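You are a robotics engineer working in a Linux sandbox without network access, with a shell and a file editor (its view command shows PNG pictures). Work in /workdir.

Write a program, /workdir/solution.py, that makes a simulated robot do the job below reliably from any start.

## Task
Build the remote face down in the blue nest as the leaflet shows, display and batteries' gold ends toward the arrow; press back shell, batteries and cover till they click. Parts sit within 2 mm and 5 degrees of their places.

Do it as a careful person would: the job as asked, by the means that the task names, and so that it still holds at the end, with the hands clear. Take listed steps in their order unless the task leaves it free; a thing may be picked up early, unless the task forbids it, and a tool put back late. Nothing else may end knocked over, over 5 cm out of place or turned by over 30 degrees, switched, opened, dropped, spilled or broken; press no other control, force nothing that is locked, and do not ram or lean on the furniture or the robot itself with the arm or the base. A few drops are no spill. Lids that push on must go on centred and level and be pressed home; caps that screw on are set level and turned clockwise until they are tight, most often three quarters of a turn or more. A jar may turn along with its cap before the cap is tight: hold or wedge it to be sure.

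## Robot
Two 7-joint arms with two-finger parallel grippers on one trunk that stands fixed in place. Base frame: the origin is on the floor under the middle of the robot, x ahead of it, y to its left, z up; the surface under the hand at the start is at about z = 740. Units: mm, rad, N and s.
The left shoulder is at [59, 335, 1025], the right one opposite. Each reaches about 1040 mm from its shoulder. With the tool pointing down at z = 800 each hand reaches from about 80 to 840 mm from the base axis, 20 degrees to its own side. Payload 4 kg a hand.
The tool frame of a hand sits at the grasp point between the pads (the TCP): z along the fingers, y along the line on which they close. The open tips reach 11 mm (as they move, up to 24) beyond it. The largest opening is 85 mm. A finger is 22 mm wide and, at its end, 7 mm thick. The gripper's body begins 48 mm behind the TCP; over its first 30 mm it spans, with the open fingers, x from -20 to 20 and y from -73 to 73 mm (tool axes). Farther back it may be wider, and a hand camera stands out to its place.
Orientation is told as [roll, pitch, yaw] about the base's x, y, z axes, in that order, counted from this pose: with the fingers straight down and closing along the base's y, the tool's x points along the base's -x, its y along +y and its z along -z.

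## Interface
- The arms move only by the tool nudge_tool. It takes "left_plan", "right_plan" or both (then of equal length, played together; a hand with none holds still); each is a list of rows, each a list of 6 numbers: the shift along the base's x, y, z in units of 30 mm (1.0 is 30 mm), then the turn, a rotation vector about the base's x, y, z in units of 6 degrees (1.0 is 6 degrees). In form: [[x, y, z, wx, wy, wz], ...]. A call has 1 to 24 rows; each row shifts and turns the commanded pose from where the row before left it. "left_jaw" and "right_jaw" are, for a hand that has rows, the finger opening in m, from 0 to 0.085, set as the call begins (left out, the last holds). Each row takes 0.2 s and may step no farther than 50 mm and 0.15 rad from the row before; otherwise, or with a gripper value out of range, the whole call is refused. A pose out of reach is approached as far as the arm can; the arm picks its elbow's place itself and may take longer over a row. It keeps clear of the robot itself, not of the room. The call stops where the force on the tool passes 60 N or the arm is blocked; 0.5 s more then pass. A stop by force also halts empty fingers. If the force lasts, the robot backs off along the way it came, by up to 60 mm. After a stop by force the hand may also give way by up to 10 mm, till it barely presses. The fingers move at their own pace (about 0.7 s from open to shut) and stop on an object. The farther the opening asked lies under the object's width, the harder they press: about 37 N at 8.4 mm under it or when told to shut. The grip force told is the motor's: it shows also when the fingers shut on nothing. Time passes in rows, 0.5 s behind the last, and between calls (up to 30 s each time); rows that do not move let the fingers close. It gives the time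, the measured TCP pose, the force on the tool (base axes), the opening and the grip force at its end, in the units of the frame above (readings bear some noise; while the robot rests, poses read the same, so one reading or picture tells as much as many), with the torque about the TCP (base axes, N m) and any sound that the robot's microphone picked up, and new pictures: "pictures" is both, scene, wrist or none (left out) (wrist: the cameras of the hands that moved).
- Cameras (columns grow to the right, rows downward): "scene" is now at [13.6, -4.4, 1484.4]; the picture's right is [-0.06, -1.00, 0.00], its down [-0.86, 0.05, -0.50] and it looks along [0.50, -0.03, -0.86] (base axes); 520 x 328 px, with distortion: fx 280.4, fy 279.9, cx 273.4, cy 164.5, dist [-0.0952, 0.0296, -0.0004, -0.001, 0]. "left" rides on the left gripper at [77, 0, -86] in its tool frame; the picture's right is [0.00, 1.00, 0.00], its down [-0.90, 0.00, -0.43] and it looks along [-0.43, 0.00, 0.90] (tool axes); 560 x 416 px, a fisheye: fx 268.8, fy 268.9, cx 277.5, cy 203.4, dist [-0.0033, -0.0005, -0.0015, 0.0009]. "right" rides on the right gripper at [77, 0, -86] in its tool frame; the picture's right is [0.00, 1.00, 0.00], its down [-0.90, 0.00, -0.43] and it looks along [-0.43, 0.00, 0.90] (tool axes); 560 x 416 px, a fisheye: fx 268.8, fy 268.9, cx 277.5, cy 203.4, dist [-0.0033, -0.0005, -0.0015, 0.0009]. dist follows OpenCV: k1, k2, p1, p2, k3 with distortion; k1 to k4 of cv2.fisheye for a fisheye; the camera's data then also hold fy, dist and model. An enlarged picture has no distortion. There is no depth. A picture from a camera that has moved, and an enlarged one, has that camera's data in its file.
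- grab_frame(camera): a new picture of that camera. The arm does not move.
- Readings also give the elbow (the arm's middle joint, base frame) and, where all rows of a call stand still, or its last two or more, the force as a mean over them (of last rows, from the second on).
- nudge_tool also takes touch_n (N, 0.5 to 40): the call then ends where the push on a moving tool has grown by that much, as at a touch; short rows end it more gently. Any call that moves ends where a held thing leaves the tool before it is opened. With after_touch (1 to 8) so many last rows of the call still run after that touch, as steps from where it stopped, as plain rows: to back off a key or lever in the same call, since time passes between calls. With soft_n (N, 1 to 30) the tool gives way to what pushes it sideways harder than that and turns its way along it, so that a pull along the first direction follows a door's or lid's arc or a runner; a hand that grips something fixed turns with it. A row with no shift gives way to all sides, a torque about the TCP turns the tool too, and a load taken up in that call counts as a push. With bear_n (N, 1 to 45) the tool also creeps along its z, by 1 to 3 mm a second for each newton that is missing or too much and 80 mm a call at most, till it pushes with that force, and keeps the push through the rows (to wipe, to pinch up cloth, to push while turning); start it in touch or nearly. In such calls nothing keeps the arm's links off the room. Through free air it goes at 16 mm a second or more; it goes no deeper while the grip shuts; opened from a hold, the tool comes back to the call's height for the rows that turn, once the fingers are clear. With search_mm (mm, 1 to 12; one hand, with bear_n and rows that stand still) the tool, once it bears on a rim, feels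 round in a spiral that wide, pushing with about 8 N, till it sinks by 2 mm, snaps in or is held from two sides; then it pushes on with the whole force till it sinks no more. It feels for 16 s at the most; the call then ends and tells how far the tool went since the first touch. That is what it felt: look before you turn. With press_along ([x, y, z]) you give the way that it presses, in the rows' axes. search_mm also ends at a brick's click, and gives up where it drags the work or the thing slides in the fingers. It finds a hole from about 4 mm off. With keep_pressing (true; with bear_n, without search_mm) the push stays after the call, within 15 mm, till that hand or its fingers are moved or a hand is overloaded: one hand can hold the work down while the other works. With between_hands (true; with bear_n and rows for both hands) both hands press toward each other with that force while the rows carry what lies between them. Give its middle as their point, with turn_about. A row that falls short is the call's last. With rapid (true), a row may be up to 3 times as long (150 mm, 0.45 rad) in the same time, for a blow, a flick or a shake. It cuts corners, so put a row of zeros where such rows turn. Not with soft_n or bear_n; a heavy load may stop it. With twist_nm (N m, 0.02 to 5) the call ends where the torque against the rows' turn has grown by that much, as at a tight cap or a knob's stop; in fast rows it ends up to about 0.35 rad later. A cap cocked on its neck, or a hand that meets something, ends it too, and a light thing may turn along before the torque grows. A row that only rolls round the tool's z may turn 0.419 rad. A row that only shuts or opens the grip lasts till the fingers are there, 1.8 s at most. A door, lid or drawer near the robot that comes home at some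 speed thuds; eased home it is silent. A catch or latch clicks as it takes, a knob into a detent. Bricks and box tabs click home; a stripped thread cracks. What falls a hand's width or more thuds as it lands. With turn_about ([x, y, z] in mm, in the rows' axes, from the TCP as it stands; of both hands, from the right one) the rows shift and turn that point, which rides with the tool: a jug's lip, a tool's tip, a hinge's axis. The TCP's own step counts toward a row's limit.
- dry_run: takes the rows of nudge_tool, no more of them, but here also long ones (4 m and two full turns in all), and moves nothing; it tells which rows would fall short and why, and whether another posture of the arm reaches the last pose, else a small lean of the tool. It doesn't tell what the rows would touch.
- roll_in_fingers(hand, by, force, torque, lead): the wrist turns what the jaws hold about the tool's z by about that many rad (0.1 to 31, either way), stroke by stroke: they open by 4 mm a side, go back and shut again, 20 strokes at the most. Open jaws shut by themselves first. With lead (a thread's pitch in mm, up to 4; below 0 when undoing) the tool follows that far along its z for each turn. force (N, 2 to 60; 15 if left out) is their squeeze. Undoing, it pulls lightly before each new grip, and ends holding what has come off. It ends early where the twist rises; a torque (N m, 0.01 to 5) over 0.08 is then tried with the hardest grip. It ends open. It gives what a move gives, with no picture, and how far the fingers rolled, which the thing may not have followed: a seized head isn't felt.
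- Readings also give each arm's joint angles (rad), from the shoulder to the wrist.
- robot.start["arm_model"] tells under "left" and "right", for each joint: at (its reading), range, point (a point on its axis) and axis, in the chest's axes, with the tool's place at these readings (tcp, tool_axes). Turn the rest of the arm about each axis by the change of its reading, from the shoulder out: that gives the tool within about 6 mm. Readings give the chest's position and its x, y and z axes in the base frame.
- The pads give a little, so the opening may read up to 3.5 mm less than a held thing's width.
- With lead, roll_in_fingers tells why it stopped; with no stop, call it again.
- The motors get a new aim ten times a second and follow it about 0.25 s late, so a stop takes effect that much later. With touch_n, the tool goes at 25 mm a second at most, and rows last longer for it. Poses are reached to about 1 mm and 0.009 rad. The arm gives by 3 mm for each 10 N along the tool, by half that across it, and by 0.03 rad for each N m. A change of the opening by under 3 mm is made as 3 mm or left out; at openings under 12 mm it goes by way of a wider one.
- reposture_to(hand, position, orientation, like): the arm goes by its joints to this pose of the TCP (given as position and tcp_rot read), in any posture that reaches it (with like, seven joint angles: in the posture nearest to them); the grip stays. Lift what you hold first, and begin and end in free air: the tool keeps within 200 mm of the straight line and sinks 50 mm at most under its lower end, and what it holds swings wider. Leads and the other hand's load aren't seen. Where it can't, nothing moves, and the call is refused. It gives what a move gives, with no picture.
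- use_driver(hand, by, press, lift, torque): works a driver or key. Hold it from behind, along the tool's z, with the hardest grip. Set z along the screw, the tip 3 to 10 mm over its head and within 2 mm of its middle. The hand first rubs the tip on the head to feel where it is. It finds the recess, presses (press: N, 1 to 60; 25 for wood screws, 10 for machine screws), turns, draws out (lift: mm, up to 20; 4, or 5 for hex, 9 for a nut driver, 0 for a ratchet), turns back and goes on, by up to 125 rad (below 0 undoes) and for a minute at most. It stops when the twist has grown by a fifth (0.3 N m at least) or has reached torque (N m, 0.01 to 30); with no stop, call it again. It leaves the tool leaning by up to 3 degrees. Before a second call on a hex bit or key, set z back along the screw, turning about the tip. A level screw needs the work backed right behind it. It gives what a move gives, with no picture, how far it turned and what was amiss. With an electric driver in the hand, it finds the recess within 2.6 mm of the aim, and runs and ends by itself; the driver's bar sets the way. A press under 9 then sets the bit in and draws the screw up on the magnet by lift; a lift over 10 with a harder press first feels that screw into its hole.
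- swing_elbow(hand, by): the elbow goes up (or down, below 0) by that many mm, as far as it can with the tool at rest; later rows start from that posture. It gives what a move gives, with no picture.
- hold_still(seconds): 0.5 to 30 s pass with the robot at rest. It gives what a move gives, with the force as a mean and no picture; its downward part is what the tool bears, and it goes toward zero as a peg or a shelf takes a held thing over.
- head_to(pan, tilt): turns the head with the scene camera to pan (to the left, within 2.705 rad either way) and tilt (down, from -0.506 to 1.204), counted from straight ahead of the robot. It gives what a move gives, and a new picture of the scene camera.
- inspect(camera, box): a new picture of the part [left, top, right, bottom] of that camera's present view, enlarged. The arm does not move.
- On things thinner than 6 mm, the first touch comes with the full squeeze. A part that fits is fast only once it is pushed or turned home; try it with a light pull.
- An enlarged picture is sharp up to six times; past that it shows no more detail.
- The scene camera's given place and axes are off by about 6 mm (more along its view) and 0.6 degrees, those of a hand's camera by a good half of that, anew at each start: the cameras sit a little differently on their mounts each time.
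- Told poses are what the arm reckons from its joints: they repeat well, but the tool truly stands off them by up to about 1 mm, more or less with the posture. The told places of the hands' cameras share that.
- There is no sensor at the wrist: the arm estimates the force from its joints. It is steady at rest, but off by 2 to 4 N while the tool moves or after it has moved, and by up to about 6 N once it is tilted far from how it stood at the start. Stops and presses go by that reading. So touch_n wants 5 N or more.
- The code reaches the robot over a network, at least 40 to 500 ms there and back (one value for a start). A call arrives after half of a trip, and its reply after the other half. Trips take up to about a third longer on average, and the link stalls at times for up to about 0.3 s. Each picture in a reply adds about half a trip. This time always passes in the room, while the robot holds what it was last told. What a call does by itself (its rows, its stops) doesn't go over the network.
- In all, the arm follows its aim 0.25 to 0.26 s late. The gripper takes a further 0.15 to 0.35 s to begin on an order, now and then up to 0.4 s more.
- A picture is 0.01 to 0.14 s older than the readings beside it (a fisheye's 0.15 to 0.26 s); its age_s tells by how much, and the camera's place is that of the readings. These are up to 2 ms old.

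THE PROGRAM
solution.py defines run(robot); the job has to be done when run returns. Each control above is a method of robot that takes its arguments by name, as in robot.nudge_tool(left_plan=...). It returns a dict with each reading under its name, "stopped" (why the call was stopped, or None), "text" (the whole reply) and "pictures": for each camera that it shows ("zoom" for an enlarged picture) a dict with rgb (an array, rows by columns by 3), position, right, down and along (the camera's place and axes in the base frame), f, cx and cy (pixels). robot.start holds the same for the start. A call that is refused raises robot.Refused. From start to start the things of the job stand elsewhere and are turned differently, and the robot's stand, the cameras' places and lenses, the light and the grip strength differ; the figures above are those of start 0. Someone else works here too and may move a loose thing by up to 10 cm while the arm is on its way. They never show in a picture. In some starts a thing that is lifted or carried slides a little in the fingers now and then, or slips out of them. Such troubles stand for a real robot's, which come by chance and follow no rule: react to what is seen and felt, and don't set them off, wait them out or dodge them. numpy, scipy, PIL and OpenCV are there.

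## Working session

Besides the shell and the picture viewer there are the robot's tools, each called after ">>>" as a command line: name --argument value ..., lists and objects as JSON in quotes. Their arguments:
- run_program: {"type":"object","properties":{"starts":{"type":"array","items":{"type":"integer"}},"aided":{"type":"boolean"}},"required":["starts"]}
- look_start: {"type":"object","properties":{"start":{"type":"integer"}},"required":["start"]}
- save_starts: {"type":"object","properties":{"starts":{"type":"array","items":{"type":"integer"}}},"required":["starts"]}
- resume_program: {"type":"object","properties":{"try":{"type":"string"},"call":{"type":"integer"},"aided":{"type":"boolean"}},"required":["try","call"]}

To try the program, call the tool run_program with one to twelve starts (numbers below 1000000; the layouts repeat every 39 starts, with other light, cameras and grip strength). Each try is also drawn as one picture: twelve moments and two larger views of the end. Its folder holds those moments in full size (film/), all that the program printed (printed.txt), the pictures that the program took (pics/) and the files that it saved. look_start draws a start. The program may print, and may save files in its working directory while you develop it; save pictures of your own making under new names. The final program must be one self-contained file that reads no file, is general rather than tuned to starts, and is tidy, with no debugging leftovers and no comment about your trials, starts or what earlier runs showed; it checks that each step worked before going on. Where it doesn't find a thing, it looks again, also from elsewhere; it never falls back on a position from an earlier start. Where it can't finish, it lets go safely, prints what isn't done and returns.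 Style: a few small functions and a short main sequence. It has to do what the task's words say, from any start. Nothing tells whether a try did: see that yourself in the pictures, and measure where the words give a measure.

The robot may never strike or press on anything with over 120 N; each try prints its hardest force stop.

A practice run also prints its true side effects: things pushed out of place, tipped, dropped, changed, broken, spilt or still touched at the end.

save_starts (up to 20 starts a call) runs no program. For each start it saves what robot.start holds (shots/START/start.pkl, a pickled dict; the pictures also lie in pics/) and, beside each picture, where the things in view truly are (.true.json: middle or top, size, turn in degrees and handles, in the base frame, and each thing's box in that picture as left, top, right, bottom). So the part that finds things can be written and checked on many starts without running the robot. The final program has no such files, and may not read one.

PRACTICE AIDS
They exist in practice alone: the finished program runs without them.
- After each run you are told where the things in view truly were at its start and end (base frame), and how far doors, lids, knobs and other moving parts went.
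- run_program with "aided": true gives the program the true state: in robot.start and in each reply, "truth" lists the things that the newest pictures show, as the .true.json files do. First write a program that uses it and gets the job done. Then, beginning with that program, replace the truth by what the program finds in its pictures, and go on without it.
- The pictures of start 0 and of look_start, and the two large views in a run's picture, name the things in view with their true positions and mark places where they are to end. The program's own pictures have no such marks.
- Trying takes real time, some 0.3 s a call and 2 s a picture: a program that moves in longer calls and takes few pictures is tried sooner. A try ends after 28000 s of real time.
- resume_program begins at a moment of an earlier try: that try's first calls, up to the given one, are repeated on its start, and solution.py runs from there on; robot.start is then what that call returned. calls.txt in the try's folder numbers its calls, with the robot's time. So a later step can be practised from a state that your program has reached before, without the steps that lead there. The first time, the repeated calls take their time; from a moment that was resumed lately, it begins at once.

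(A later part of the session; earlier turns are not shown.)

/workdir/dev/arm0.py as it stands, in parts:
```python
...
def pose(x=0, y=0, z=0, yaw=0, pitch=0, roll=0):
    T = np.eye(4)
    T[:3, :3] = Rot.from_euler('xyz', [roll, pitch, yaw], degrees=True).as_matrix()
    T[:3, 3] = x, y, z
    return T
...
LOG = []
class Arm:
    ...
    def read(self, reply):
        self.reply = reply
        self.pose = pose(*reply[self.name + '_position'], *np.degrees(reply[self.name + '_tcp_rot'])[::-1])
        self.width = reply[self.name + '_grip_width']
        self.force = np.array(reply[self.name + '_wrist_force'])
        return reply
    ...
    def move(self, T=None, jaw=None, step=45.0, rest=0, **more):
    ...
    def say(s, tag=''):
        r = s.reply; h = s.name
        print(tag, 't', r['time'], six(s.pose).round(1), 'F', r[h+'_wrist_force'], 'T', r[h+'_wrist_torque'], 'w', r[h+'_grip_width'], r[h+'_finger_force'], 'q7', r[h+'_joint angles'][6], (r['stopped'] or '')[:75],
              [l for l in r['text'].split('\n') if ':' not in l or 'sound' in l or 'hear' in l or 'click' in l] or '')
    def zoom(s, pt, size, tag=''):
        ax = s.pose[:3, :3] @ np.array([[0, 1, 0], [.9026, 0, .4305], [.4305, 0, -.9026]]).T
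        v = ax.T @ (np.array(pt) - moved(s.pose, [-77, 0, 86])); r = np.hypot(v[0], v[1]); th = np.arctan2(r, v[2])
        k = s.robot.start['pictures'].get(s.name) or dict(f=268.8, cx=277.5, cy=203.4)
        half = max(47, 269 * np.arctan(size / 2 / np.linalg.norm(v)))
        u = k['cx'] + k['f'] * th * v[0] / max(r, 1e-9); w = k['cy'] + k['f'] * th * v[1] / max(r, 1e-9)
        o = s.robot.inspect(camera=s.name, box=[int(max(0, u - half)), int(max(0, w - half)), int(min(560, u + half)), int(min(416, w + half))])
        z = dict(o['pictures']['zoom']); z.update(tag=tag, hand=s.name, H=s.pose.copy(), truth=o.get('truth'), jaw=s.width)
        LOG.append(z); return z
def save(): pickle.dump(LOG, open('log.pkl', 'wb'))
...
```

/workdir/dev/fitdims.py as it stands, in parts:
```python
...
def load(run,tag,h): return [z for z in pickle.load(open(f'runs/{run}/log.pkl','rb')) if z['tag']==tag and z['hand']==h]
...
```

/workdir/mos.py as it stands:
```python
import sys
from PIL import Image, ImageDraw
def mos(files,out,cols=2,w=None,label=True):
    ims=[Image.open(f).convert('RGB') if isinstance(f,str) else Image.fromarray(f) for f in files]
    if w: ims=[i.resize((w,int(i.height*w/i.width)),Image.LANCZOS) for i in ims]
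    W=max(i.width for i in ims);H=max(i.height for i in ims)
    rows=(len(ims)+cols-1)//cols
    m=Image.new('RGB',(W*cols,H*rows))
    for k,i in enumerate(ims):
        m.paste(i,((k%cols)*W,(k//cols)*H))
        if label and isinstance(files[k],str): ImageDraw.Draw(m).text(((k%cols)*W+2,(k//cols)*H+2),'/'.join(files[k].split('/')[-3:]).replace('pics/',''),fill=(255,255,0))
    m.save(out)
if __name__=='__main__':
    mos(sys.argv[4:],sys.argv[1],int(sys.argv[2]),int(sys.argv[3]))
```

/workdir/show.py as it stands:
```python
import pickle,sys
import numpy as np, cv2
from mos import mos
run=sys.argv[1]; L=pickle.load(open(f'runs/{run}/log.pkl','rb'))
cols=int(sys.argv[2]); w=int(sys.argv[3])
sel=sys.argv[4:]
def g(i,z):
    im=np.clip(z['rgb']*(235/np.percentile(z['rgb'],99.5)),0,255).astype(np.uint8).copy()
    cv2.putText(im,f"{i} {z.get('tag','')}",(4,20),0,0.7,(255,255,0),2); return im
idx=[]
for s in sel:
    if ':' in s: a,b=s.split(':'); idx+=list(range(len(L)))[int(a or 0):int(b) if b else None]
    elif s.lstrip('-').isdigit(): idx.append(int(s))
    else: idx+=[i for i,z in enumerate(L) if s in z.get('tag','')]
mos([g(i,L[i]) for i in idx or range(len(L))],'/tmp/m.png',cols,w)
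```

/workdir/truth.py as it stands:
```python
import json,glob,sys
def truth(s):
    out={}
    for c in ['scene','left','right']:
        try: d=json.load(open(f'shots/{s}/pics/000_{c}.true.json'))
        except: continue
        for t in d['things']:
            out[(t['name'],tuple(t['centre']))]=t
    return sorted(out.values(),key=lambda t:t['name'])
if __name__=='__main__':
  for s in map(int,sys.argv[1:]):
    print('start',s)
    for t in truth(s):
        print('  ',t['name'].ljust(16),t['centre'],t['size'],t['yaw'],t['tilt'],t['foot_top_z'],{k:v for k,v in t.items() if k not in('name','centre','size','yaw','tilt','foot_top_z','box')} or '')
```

>>> run_program --starts '[14,22]' --aided true

```text
start 14: the program ran to its end; ended at 43 s after 22 calls; force stops 0; side effects: none; picture: runs/019_start14/film.png
truly, at the start (base frame, mm): front shell middle [492.0, 287.0, 744.0], turned 17.0 degrees; rubber keypad middle [563.0, 153.0, 743.0], turned -121.0 degrees; display middle [775.0, 325.0, 754.0], turned -90.0 degrees; circuit board middle [744.0, 309.0, 759.0], turned 119.0 degrees; infrared window middle [721.0, -141.0, 749.0], turned -86.0 degrees; back shell middle [531.0, -66.0, 749.0], turned -148.0 degrees; small battery middle [677.0, -106.0, 757.0], turned -90.0 degrees; small battery middle [677.0, -181.0, 757.0], turned -90.0 degrees; battery cover middle [729.0, 162.0, 753.0], turned 51.0 degrees
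truly, at the end (base frame, mm): front shell middle [492.0, 287.0, 744.0], turned 17.0 degrees; rubber keypad middle [563.0, 153.0, 743.0], turned -121.0 degrees; display middle [775.0, 325.0, 754.0], turned -90.0 degrees; circuit board middle [744.0, 309.0, 759.0], turned 119.0 degrees; infrared window middle [721.0, -141.0, 749.0], turned -86.0 degrees; back shell middle [531.0, -66.0, 749.0], turned -148.0 degrees; small battery middle [677.0, -106.0, 757.0], turned -90.0 degrees; small battery middle [677.0, -181.0, 757.0], turned -90.0 degrees; battery cover middle [729.0, 162.0, 753.0], turned 51.0 degrees
home t 15.8 [400.1 400.  999.6  40.    0.1  -0.2] F [2.2, 0.5, 1.3] T [-0.15, 0.29, -0.06] w 85.1 0.1 q7 2.51  
[-0.752, 0.199, -0.642, 1.84, 0.127, 1.147, 2.51] [114.1, 389.0, 1438.0]
home t 18.1 [ 400.3 -400.7 1000.2  -40.2   -0.2    0.1] F [0.8, 1.2, 2.2] T [-0.05, 0.22, 0.15] w 85.1 0.0 q7 2.505  
[-0.756, 0.195, -0.648, 1.841, 0.131, 1.143, 2.505] [112.1, -388.0, 1438.1]
 t 19.7 [ 464.7  482.5 1003.8   33.2   -0.1    0.2] F [2.1, 2.6, 0.1] T [-0.5, 0.39, -0.11] w 85.1 0.0 q7 2.702  
 t 22.4 [ 495.4  134.2 1004.1  -11.6   -0.2    0.2] F [0.8, 0.9, -0.6] T [-0.34, 0.18, 0.19] w 85.1 0.1 q7 2.576  
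 t 24.8 [ 678.    53.1 1003.5  -10.7   -0.2   -0.2] F [3.6, 1.3, -0.1] T [-0.3, 0.63, 0.07] w 85.1 0.1 q7 2.89  
 t 27.4 [ 678.2  301.2 1003.7    9.8   -0.3    0. ] F [2.4, 1.4, -0.1] T [-0.25, 0.44, 0.18] w 85.1 0.0 q7 2.723  
 t 29.7 [ 638.7  527.7 1003.5   30.6   -0.2   -0.3] F [1.1, 0.6, -1.9] T [-0.33, 0.21, -0.09] w 85.1 0.1 q7 2.751  
 t 33.7 [ 470.8 -410.3 1004.1  -23.6    0.2   -0. ] F [-1.6, 0.4, 0.3] T [-0.02, -0.2, -0.02] w 85.1 0.1 q7 2.683  
 t 36.4 [ 494.   -88.  1003.8   16.3    0.1   -0.1] F [1.5, 0.8, 0.7] T [-0.09, 0.33, 0.02] w 85.1 0.0 q7 2.56  
 t 38.7 [ 696.5 -134.6 1004.     3.7    0.1    0. ] F [0.9, 0.7, 1.2] T [-0.05, 0.07, 0.04] w 85.1 0.1 q7 2.808  
 t 40.9 [ 693.6 -372.5 1003.4  -17.    -0.2    0.1] F [-0.2, 1.4, 1.2] T [-0.21, 0.06, 0.02] w 85.1 0.0 q7 2.716

start 22: the program ran to its end; ended at 39 s after 22 calls; force stops 0; side effects: none; picture: runs/019_start22/film.png
truly, at the start (base frame, mm): front shell middle [554.0, 163.0, 750.0], turned 109.0 degrees; rubber keypad middle [719.0, 251.0, 755.0], turned -175.0 degrees; display middle [706.0, 326.0, 753.0], turned -100.0 degrees; circuit board middle [552.0, 389.0, 752.0], turned 90.0 degrees; back shell middle [621.0, 13.0, 754.0], turned 101.0 degrees; small battery middle [627.0, -106.0, 757.0], turned -90.0 degrees; small battery middle [627.0, -181.0, 757.0], turned -90.0 degrees; battery cover middle [894.0, -144.0, 743.0], turned -172.0 degrees
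truly, at the end (base frame, mm): front shell middle [554.0, 163.0, 750.0], turned 109.0 degrees; rubber keypad middle [719.0, 251.0, 755.0], turned -175.0 degrees; display middle [706.0, 326.0, 753.0], turned -100.0 degrees; circuit board middle [552.0, 389.0, 752.0], turned 90.0 degrees; infrared window middle [672.0, -99.0, 749.0], turned -64.0 degrees; back shell middle [621.0, 13.0, 754.0], turned 101.0 degrees; small battery middle [627.0, -106.0, 757.0], turned -90.0 degrees; small battery middle [627.0, -181.0, 757.0], turned -90.0 degrees; battery cover middle [894.0, -144.0, 743.0], turned -172.0 degrees
home t 8.7 [400.  400.3 999.6  39.8  -0.1   0.1] F [0.9, -2.1, 3.5] T [0.35, 0.04, -0.09] w 85.3 0.1 q7 2.508  
[-0.744, 0.197, -0.637, 1.84, 0.131, 1.145, 2.508] [114.0, 387.9, 1438.1]
home t 11.5 [ 399.7 -400.2 1000.2  -39.7   -0.1    0.2] F [-0.3, 0.7, -0.6] T [0.02, -0.01, 0.05] w 85.3 0.0 q7 2.515  
[-0.761, 0.197, -0.653, 1.84, 0.127, 1.145, 2.515] [112.0, -389.0, 1438.0]
 t 13.2 [ 464.6  482.2 1004.1   33.2    0.    -0.1] F [0.9, -2.6, 2.0] T [0.32, 0.15, -0.25] w 85.3 0.1 q7 2.693  
 t 16.1 [ 495.2  134.5 1003.8  -11.5    0.2    0. ] F [-0.2, -1.5, 0.8] T [0.18, 0.09, -0.13] w 85.3 0.1 q7 2.567  
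 t 18.8 [ 678.2   53.2 1003.5  -10.6   -0.2   -0. ] F [-1.3, -1.1, 2.2] T [0.12, -0.11, -0.04] w 85.3 0.0 q7 2.887  
 t 21.7 [ 678.8  301.2 1003.3    9.6   -0.2    0.1] F [0.5, -2.4, 2.2] T [0.3, 0.05, -0.09] w 85.3 0.0 q7 2.723  
 t 24.2 [ 638.3  527.5 1002.9   30.9   -0.2   -0.2] F [-0.7, -2.8, 3.4] T [0.57, -0.08, -0.15] w 85.3 0.0 q7 2.742  
 t 28.2 [ 470.7 -410.7 1003.5  -23.1    0.    -0.1] F [-0.7, -0.8, -0.1] T [0.21, -0.04, 0.01] w 85.3 0.1 q7 2.688  
 t 31.1 [ 493.4  -88.  1004.    16.4    0.2   -0.1] F [0.0, -1.5, 0.3] T [0.24, -0.22, 0.01] w 85.3 0.0 q7 2.562  
 t 33.7 [ 696.8 -135.1 1003.8    4.     0.     0.1] F [-0.3, -0.5, 0.9] T [0.1, -0.13, -0.05] w 85.3 0.1 q7 2.808  
 t 36.2 [ 693.9 -372.5 1004.1  -17.    -0.1    0.2] F [0.4, -0.5, -0.1] T [0.19, 0.11, 0.12] w 85.3 0.2 q7 2.717
```

```bash
cd /workdir && python show.py 019_start22 3 560
```

```text
(no output)
```

View /tmp/m.png

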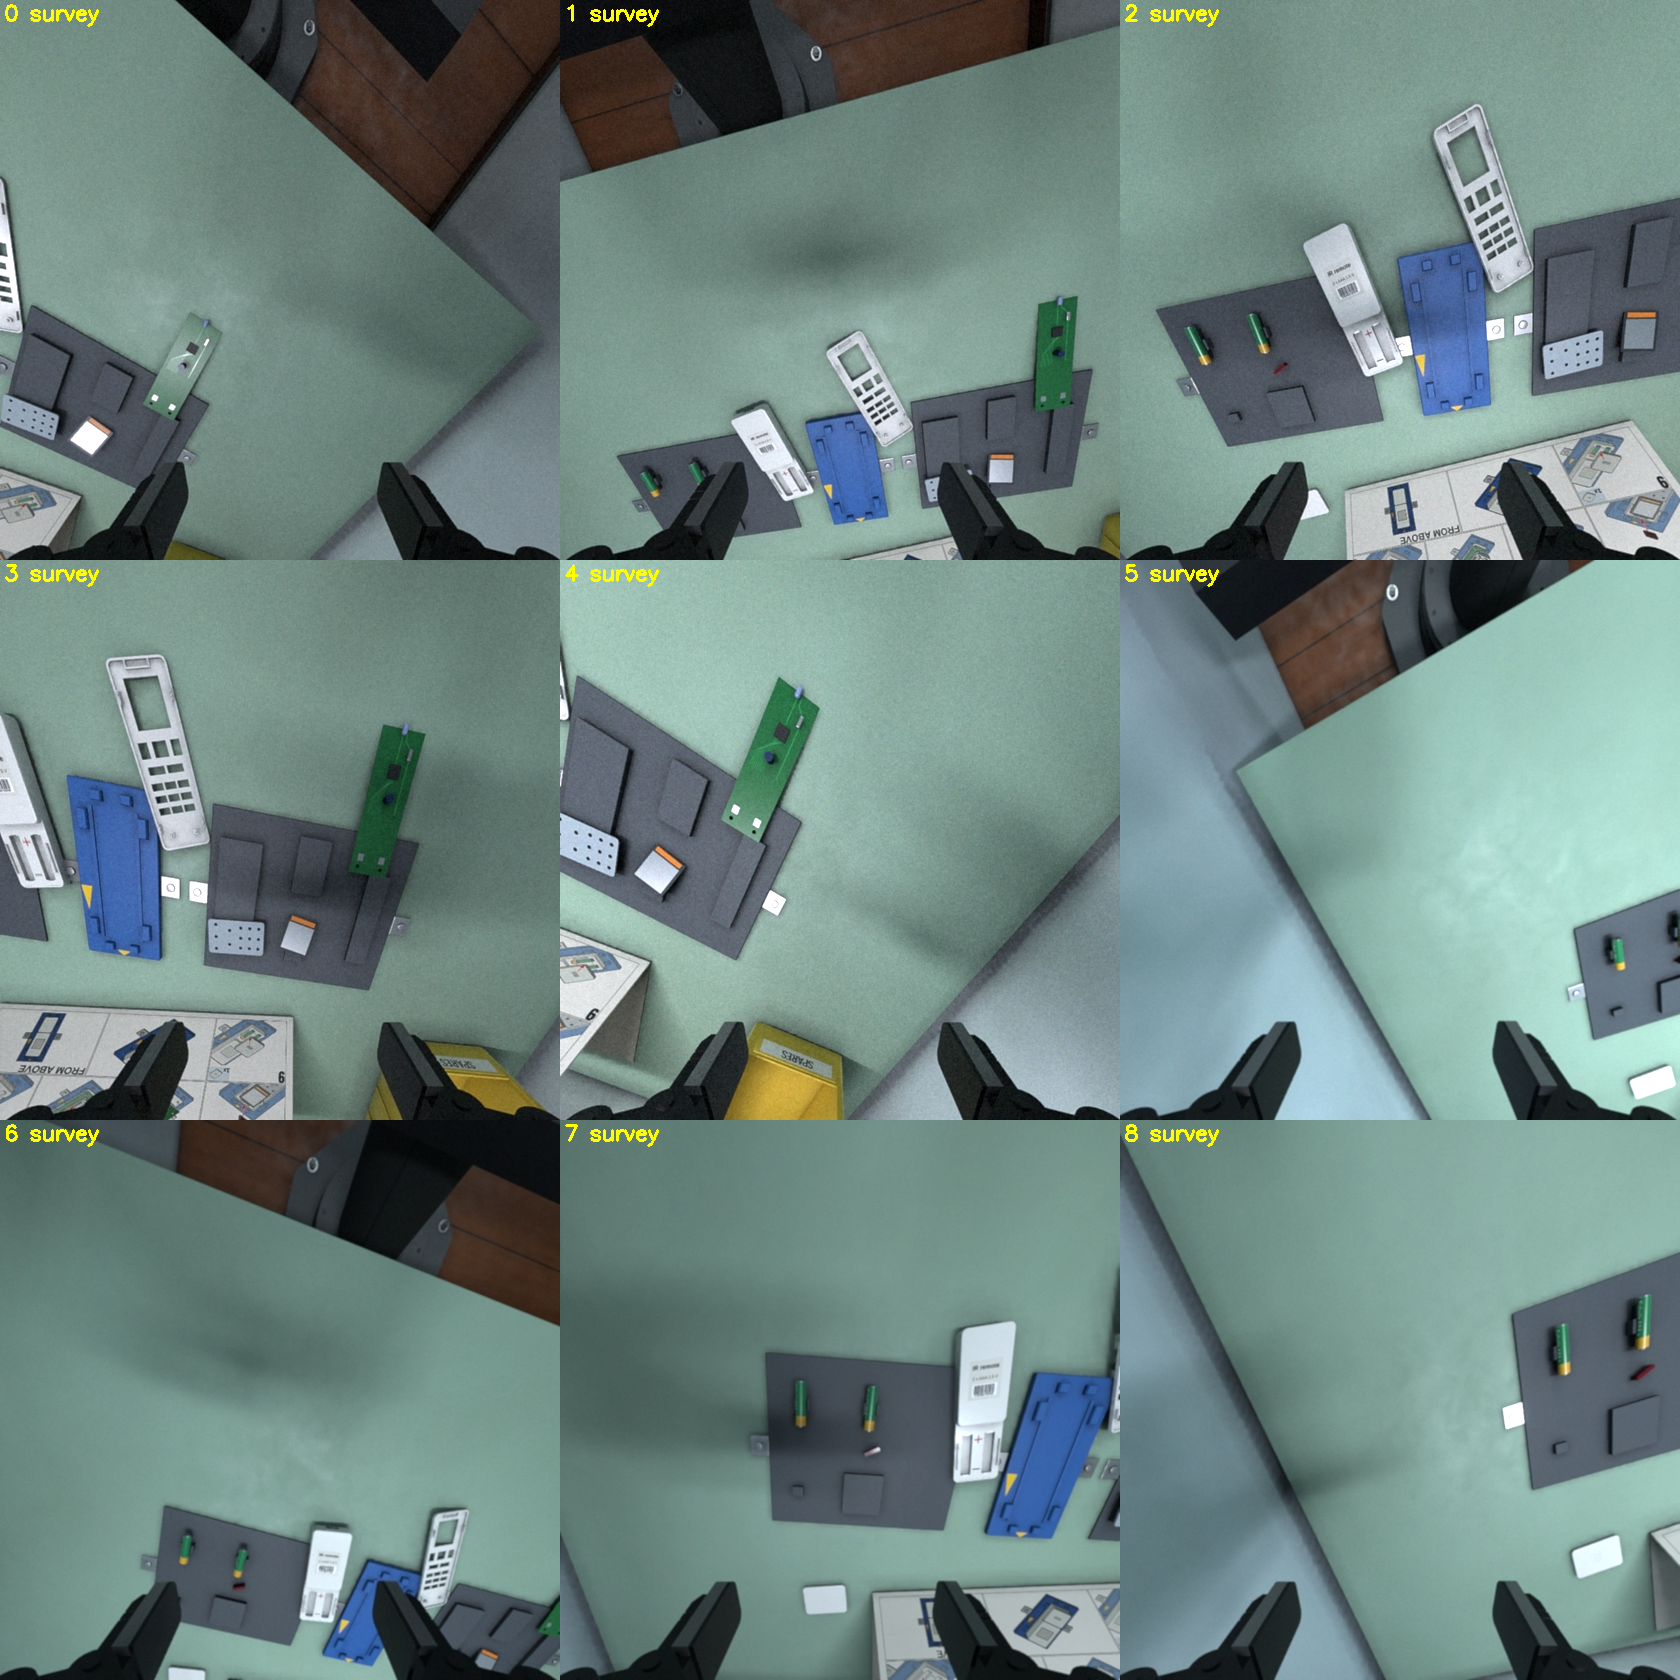

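```bash
cd /workdir && cat > /tmp/o.py <<'E'
import sys; sys.path.insert(0,'/workdir'); sys.path.insert(0,'/workdir/dev')
from truth import truth
from mos import mos
import numpy as np, pickle, cv2
out=[]
for s in (5,17,2,0,22,37):
    T=truth(s); b=[t for t in T if t['name']=='small battery']
    b1=max(b,key=lambda t:t['centre'][1]); n=np.array(b1['centre'][:2])+[48,215.7]
    z=pickle.load(open(f'shots/{s}/start.pkl','rb'))['pictures']['scene']
    Y,X=np.meshgrid(np.arange(900,-900,-2.2),np.arange(1200,100,-2.2))
    P=np.stack([X,Y,X*0+740],-1)
    A=np.array([z['right'],z['down'],z['along']]).T
    v=((P-z['position'])@A).reshape(-1,3)
    uv,_=cv2.projectPoints(v,np.zeros(3),np.zeros(3),np.array([[z['f'],0,z['cx']],[0,z['fy'],z['cy']],[0,0,1]]),z['dist'])
    im=cv2.remap(z['rgb'],uv.reshape(*X.shape,2).astype(np.float32),None,cv2.INTER_CUBIC)
    im=np.clip(im*1.5,0,255).astype(np.uint8)
    for x in range(200,1200,100):
        for y in range(-800,900,100):
            cv2.circle(im,(int((900-y)/2.2),int((1200-x)/2.2)),1,(255,0,0),-1)
            if x==200: cv2.putText(im,str(y),(int((900-y)/2.2)-15,490),0,.4,(255,255,0))
        cv2.putText(im,str(x),(0,int((1200-x)/2.2)+4),0,.4,(255,255,0))
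    cv2.putText(im,f'{s} {n}',(300,20),0,.6,(255,255,0),2)
    out.append(im)
mos(out,'/tmp/m.png',2)
E
python /tmp/o.py
```

```text
(no output)
```

View /tmp/m.png

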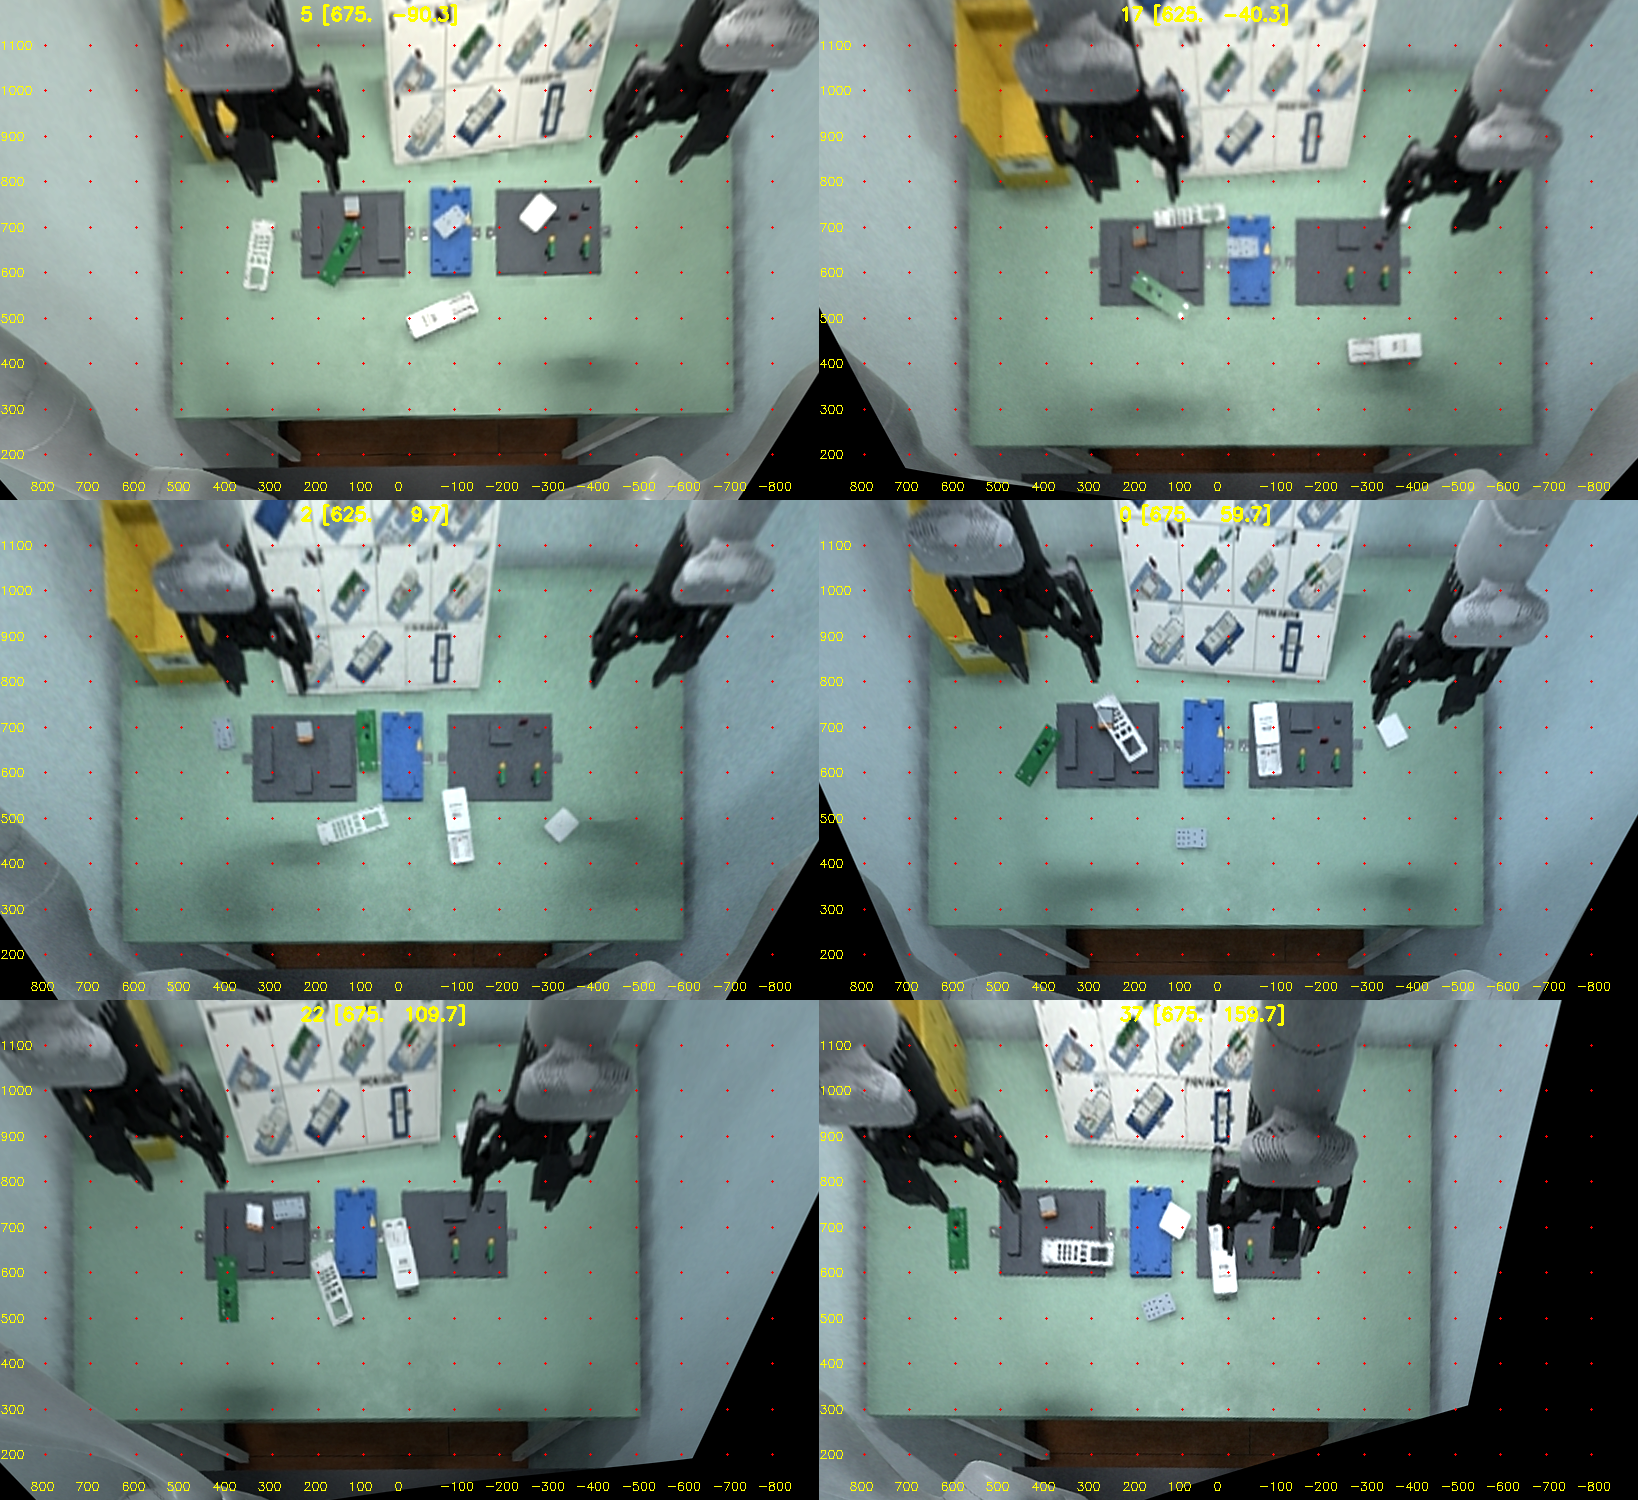

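```bash
cd /workdir && df -h . | tail -1
cat dev/arm0.py - > solution.py <<'E'
import cv2
def run(robot):
    A = [Arm(robot, 'left'), Arm(robot, 'right')]
    try:
        for a in A:
            H = pose(400, 270 * a.side, 1020, 10 * a.side)
            a.read(robot.reposture_to(hand=a.name, position=H[:3, 3].tolist(), orientation=[0, 0, np.radians(10 * a.side)], like=[-0.2, 0.25, -0.6, 1.8, 0.15, 1.2, 2.5]))
            a.aim = H
        o = robot.inspect(camera='scene', box=[140, 10, 400, 270]); z = dict(o['pictures']['zoom']); z.update(tag='scene', truth=o.get('truth')); LOG.append(z)
        im = z['rgb'].astype(float)
        m = (im[..., 2] > 1.6 * im[..., 0] + 8) & (im[..., 2] > 1.25 * im[..., 1])
        n, lab, st, ce = cv2.connectedComponentsWithStats(cv2.morphologyEx(m.astype(np.uint8), cv2.MORPH_OPEN, np.ones((3, 3))))
        u, v = ce[1 + st[1:, 4].argmax()]
        d = z['along'] + z['right'] * (u - z['cx']) / z['f'] + z['down'] * (v - z['cy']) / z['f']
        N = z['position'] + d * (750 - z['position'][2]) / d[2]
        print('nest', N, np.sort(st[1:, 4])[::-1][:3])
        for a in A:
            for x, y in ((-190, 330), (-10, 330), (-10, 110), (-190, 110)):
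                c = N[:2] + [x, y * a.side] - a.shoulder[:2]
                c *= min(1, 580 / np.linalg.norm(c))
                yaw = np.degrees(np.arctan2(c[1], c[0])) + 15 * a.side
                a.move(pose(*(c + a.shoulder[:2]), 1090, yaw) @ pose(77, 0, -86), jaw=85, rest=2)
                if a.reply['stopped'] or abs(a.reply[a.name + '_elbow'][1] - N[1]) > 520: a.say(str(a.reply[a.name + '_elbow']))
                o = robot.inspect(camera=a.name, box=[127, 0, 427, 300])
                z = dict(o['pictures']['zoom']); z.update(tag='survey', hand=a.name, H=a.pose.copy(), truth=o.get('truth'), jaw=a.width)
                LOG.append(z)
            a.move(pose(380, 270 * a.side + N[1] / 2, 1020, 20 * a.side))
    finally: save()
E
```

```text
/dev/vda        252G  2.0G   80G   3% /
```

>>> run_program --starts '[44,76]' --aided true

```text
start 44: the program ran to its end; ended at 30 s after 21 calls; force stops 0; side effects: none; picture: runs/020_start44/film.png
truly, at the start (base frame, mm): front shell middle [631.0, 332.0, 744.0], turned 82.0 degrees; rubber keypad middle [686.0, -88.0, 755.0], turned -143.0 degrees; display middle [725.0, 125.0, 754.0], turned -90.0 degrees; circuit board middle [625.0, 150.0, 757.0], turned -121.0 degrees; infrared window middle [700.0, -356.0, 749.0], turned -94.0 degrees; back shell middle [489.0, -69.0, 749.0], turned 24.0 degrees; small battery middle [627.0, -306.0, 757.0], turned -90.0 degrees; small battery middle [627.0, -381.0, 757.0], turned -90.0 degrees; battery cover middle [706.0, -277.0, 752.0], turned 46.0 degrees
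truly, at the end (base frame, mm): front shell middle [631.0, 332.0, 744.0], turned 82.0 degrees; rubber keypad middle [686.0, -88.0, 755.0], turned -143.0 degrees; display middle [725.0, 125.0, 754.0], turned -90.0 degrees; circuit board middle [625.0, 150.0, 757.0], turned -121.0 degrees; infrared window middle [700.0, -356.0, 749.0], turned -94.0 degrees; back shell middle [489.0, -69.0, 749.0], turned 24.0 degrees; small battery middle [627.0, -306.0, 757.0], turned -90.0 degrees; small battery middle [627.0, -381.0, 757.0], turned -90.0 degrees; battery cover middle [706.0, -277.0, 752.0], turned 46.0 degrees
nest [622.08 -87.97 750.  ] [930 402 325]

start 76: the program ran to its end; ended at 32 s after 21 calls; force stops 0; side effects: none; picture: runs/020_start76/film.png
truly, at the start (base frame, mm): front shell middle [622.0, 315.0, 756.0], turned 178.0 degrees; rubber keypad middle [514.0, 142.0, 743.0], turned -158.0 degrees; display middle [720.0, 379.0, 754.0], turned -81.0 degrees; circuit board middle [663.0, 582.0, 746.0], turned -88.0 degrees; infrared window middle [671.0, -117.0, 749.0], turned -86.0 degrees; back shell middle [612.0, 2.0, 753.0], turned 94.0 degrees; small battery middle [627.0, -56.0, 757.0], turned -90.0 degrees; small battery middle [627.0, -131.0, 757.0], turned -90.0 degrees; battery cover middle [694.0, 106.0, 751.0], turned 66.0 degrees
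truly, at the end (base frame, mm): front shell middle [622.0, 315.0, 756.0], turned 178.0 degrees; rubber keypad middle [514.0, 142.0, 743.0], turned -158.0 degrees; display middle [720.0, 379.0, 754.0], turned -81.0 degrees; circuit board middle [663.0, 582.0, 746.0], turned -88.0 degrees; infrared window middle [671.0, -117.0, 749.0], turned -86.0 degrees; back shell middle [612.0, 2.0, 753.0], turned 94.0 degrees; small battery middle [627.0, -56.0, 757.0], turned -90.0 degrees; small battery middle [627.0, -131.0, 757.0], turned -90.0 degrees; battery cover middle [694.0, 106.0, 751.0], turned 66.0 degrees
nest [662.59 167.5  750.  ] [1329  229   12]
```

```bash
cd /workdir && cp solution.py dev/exp_survey.py
```

```text
(no output)
```

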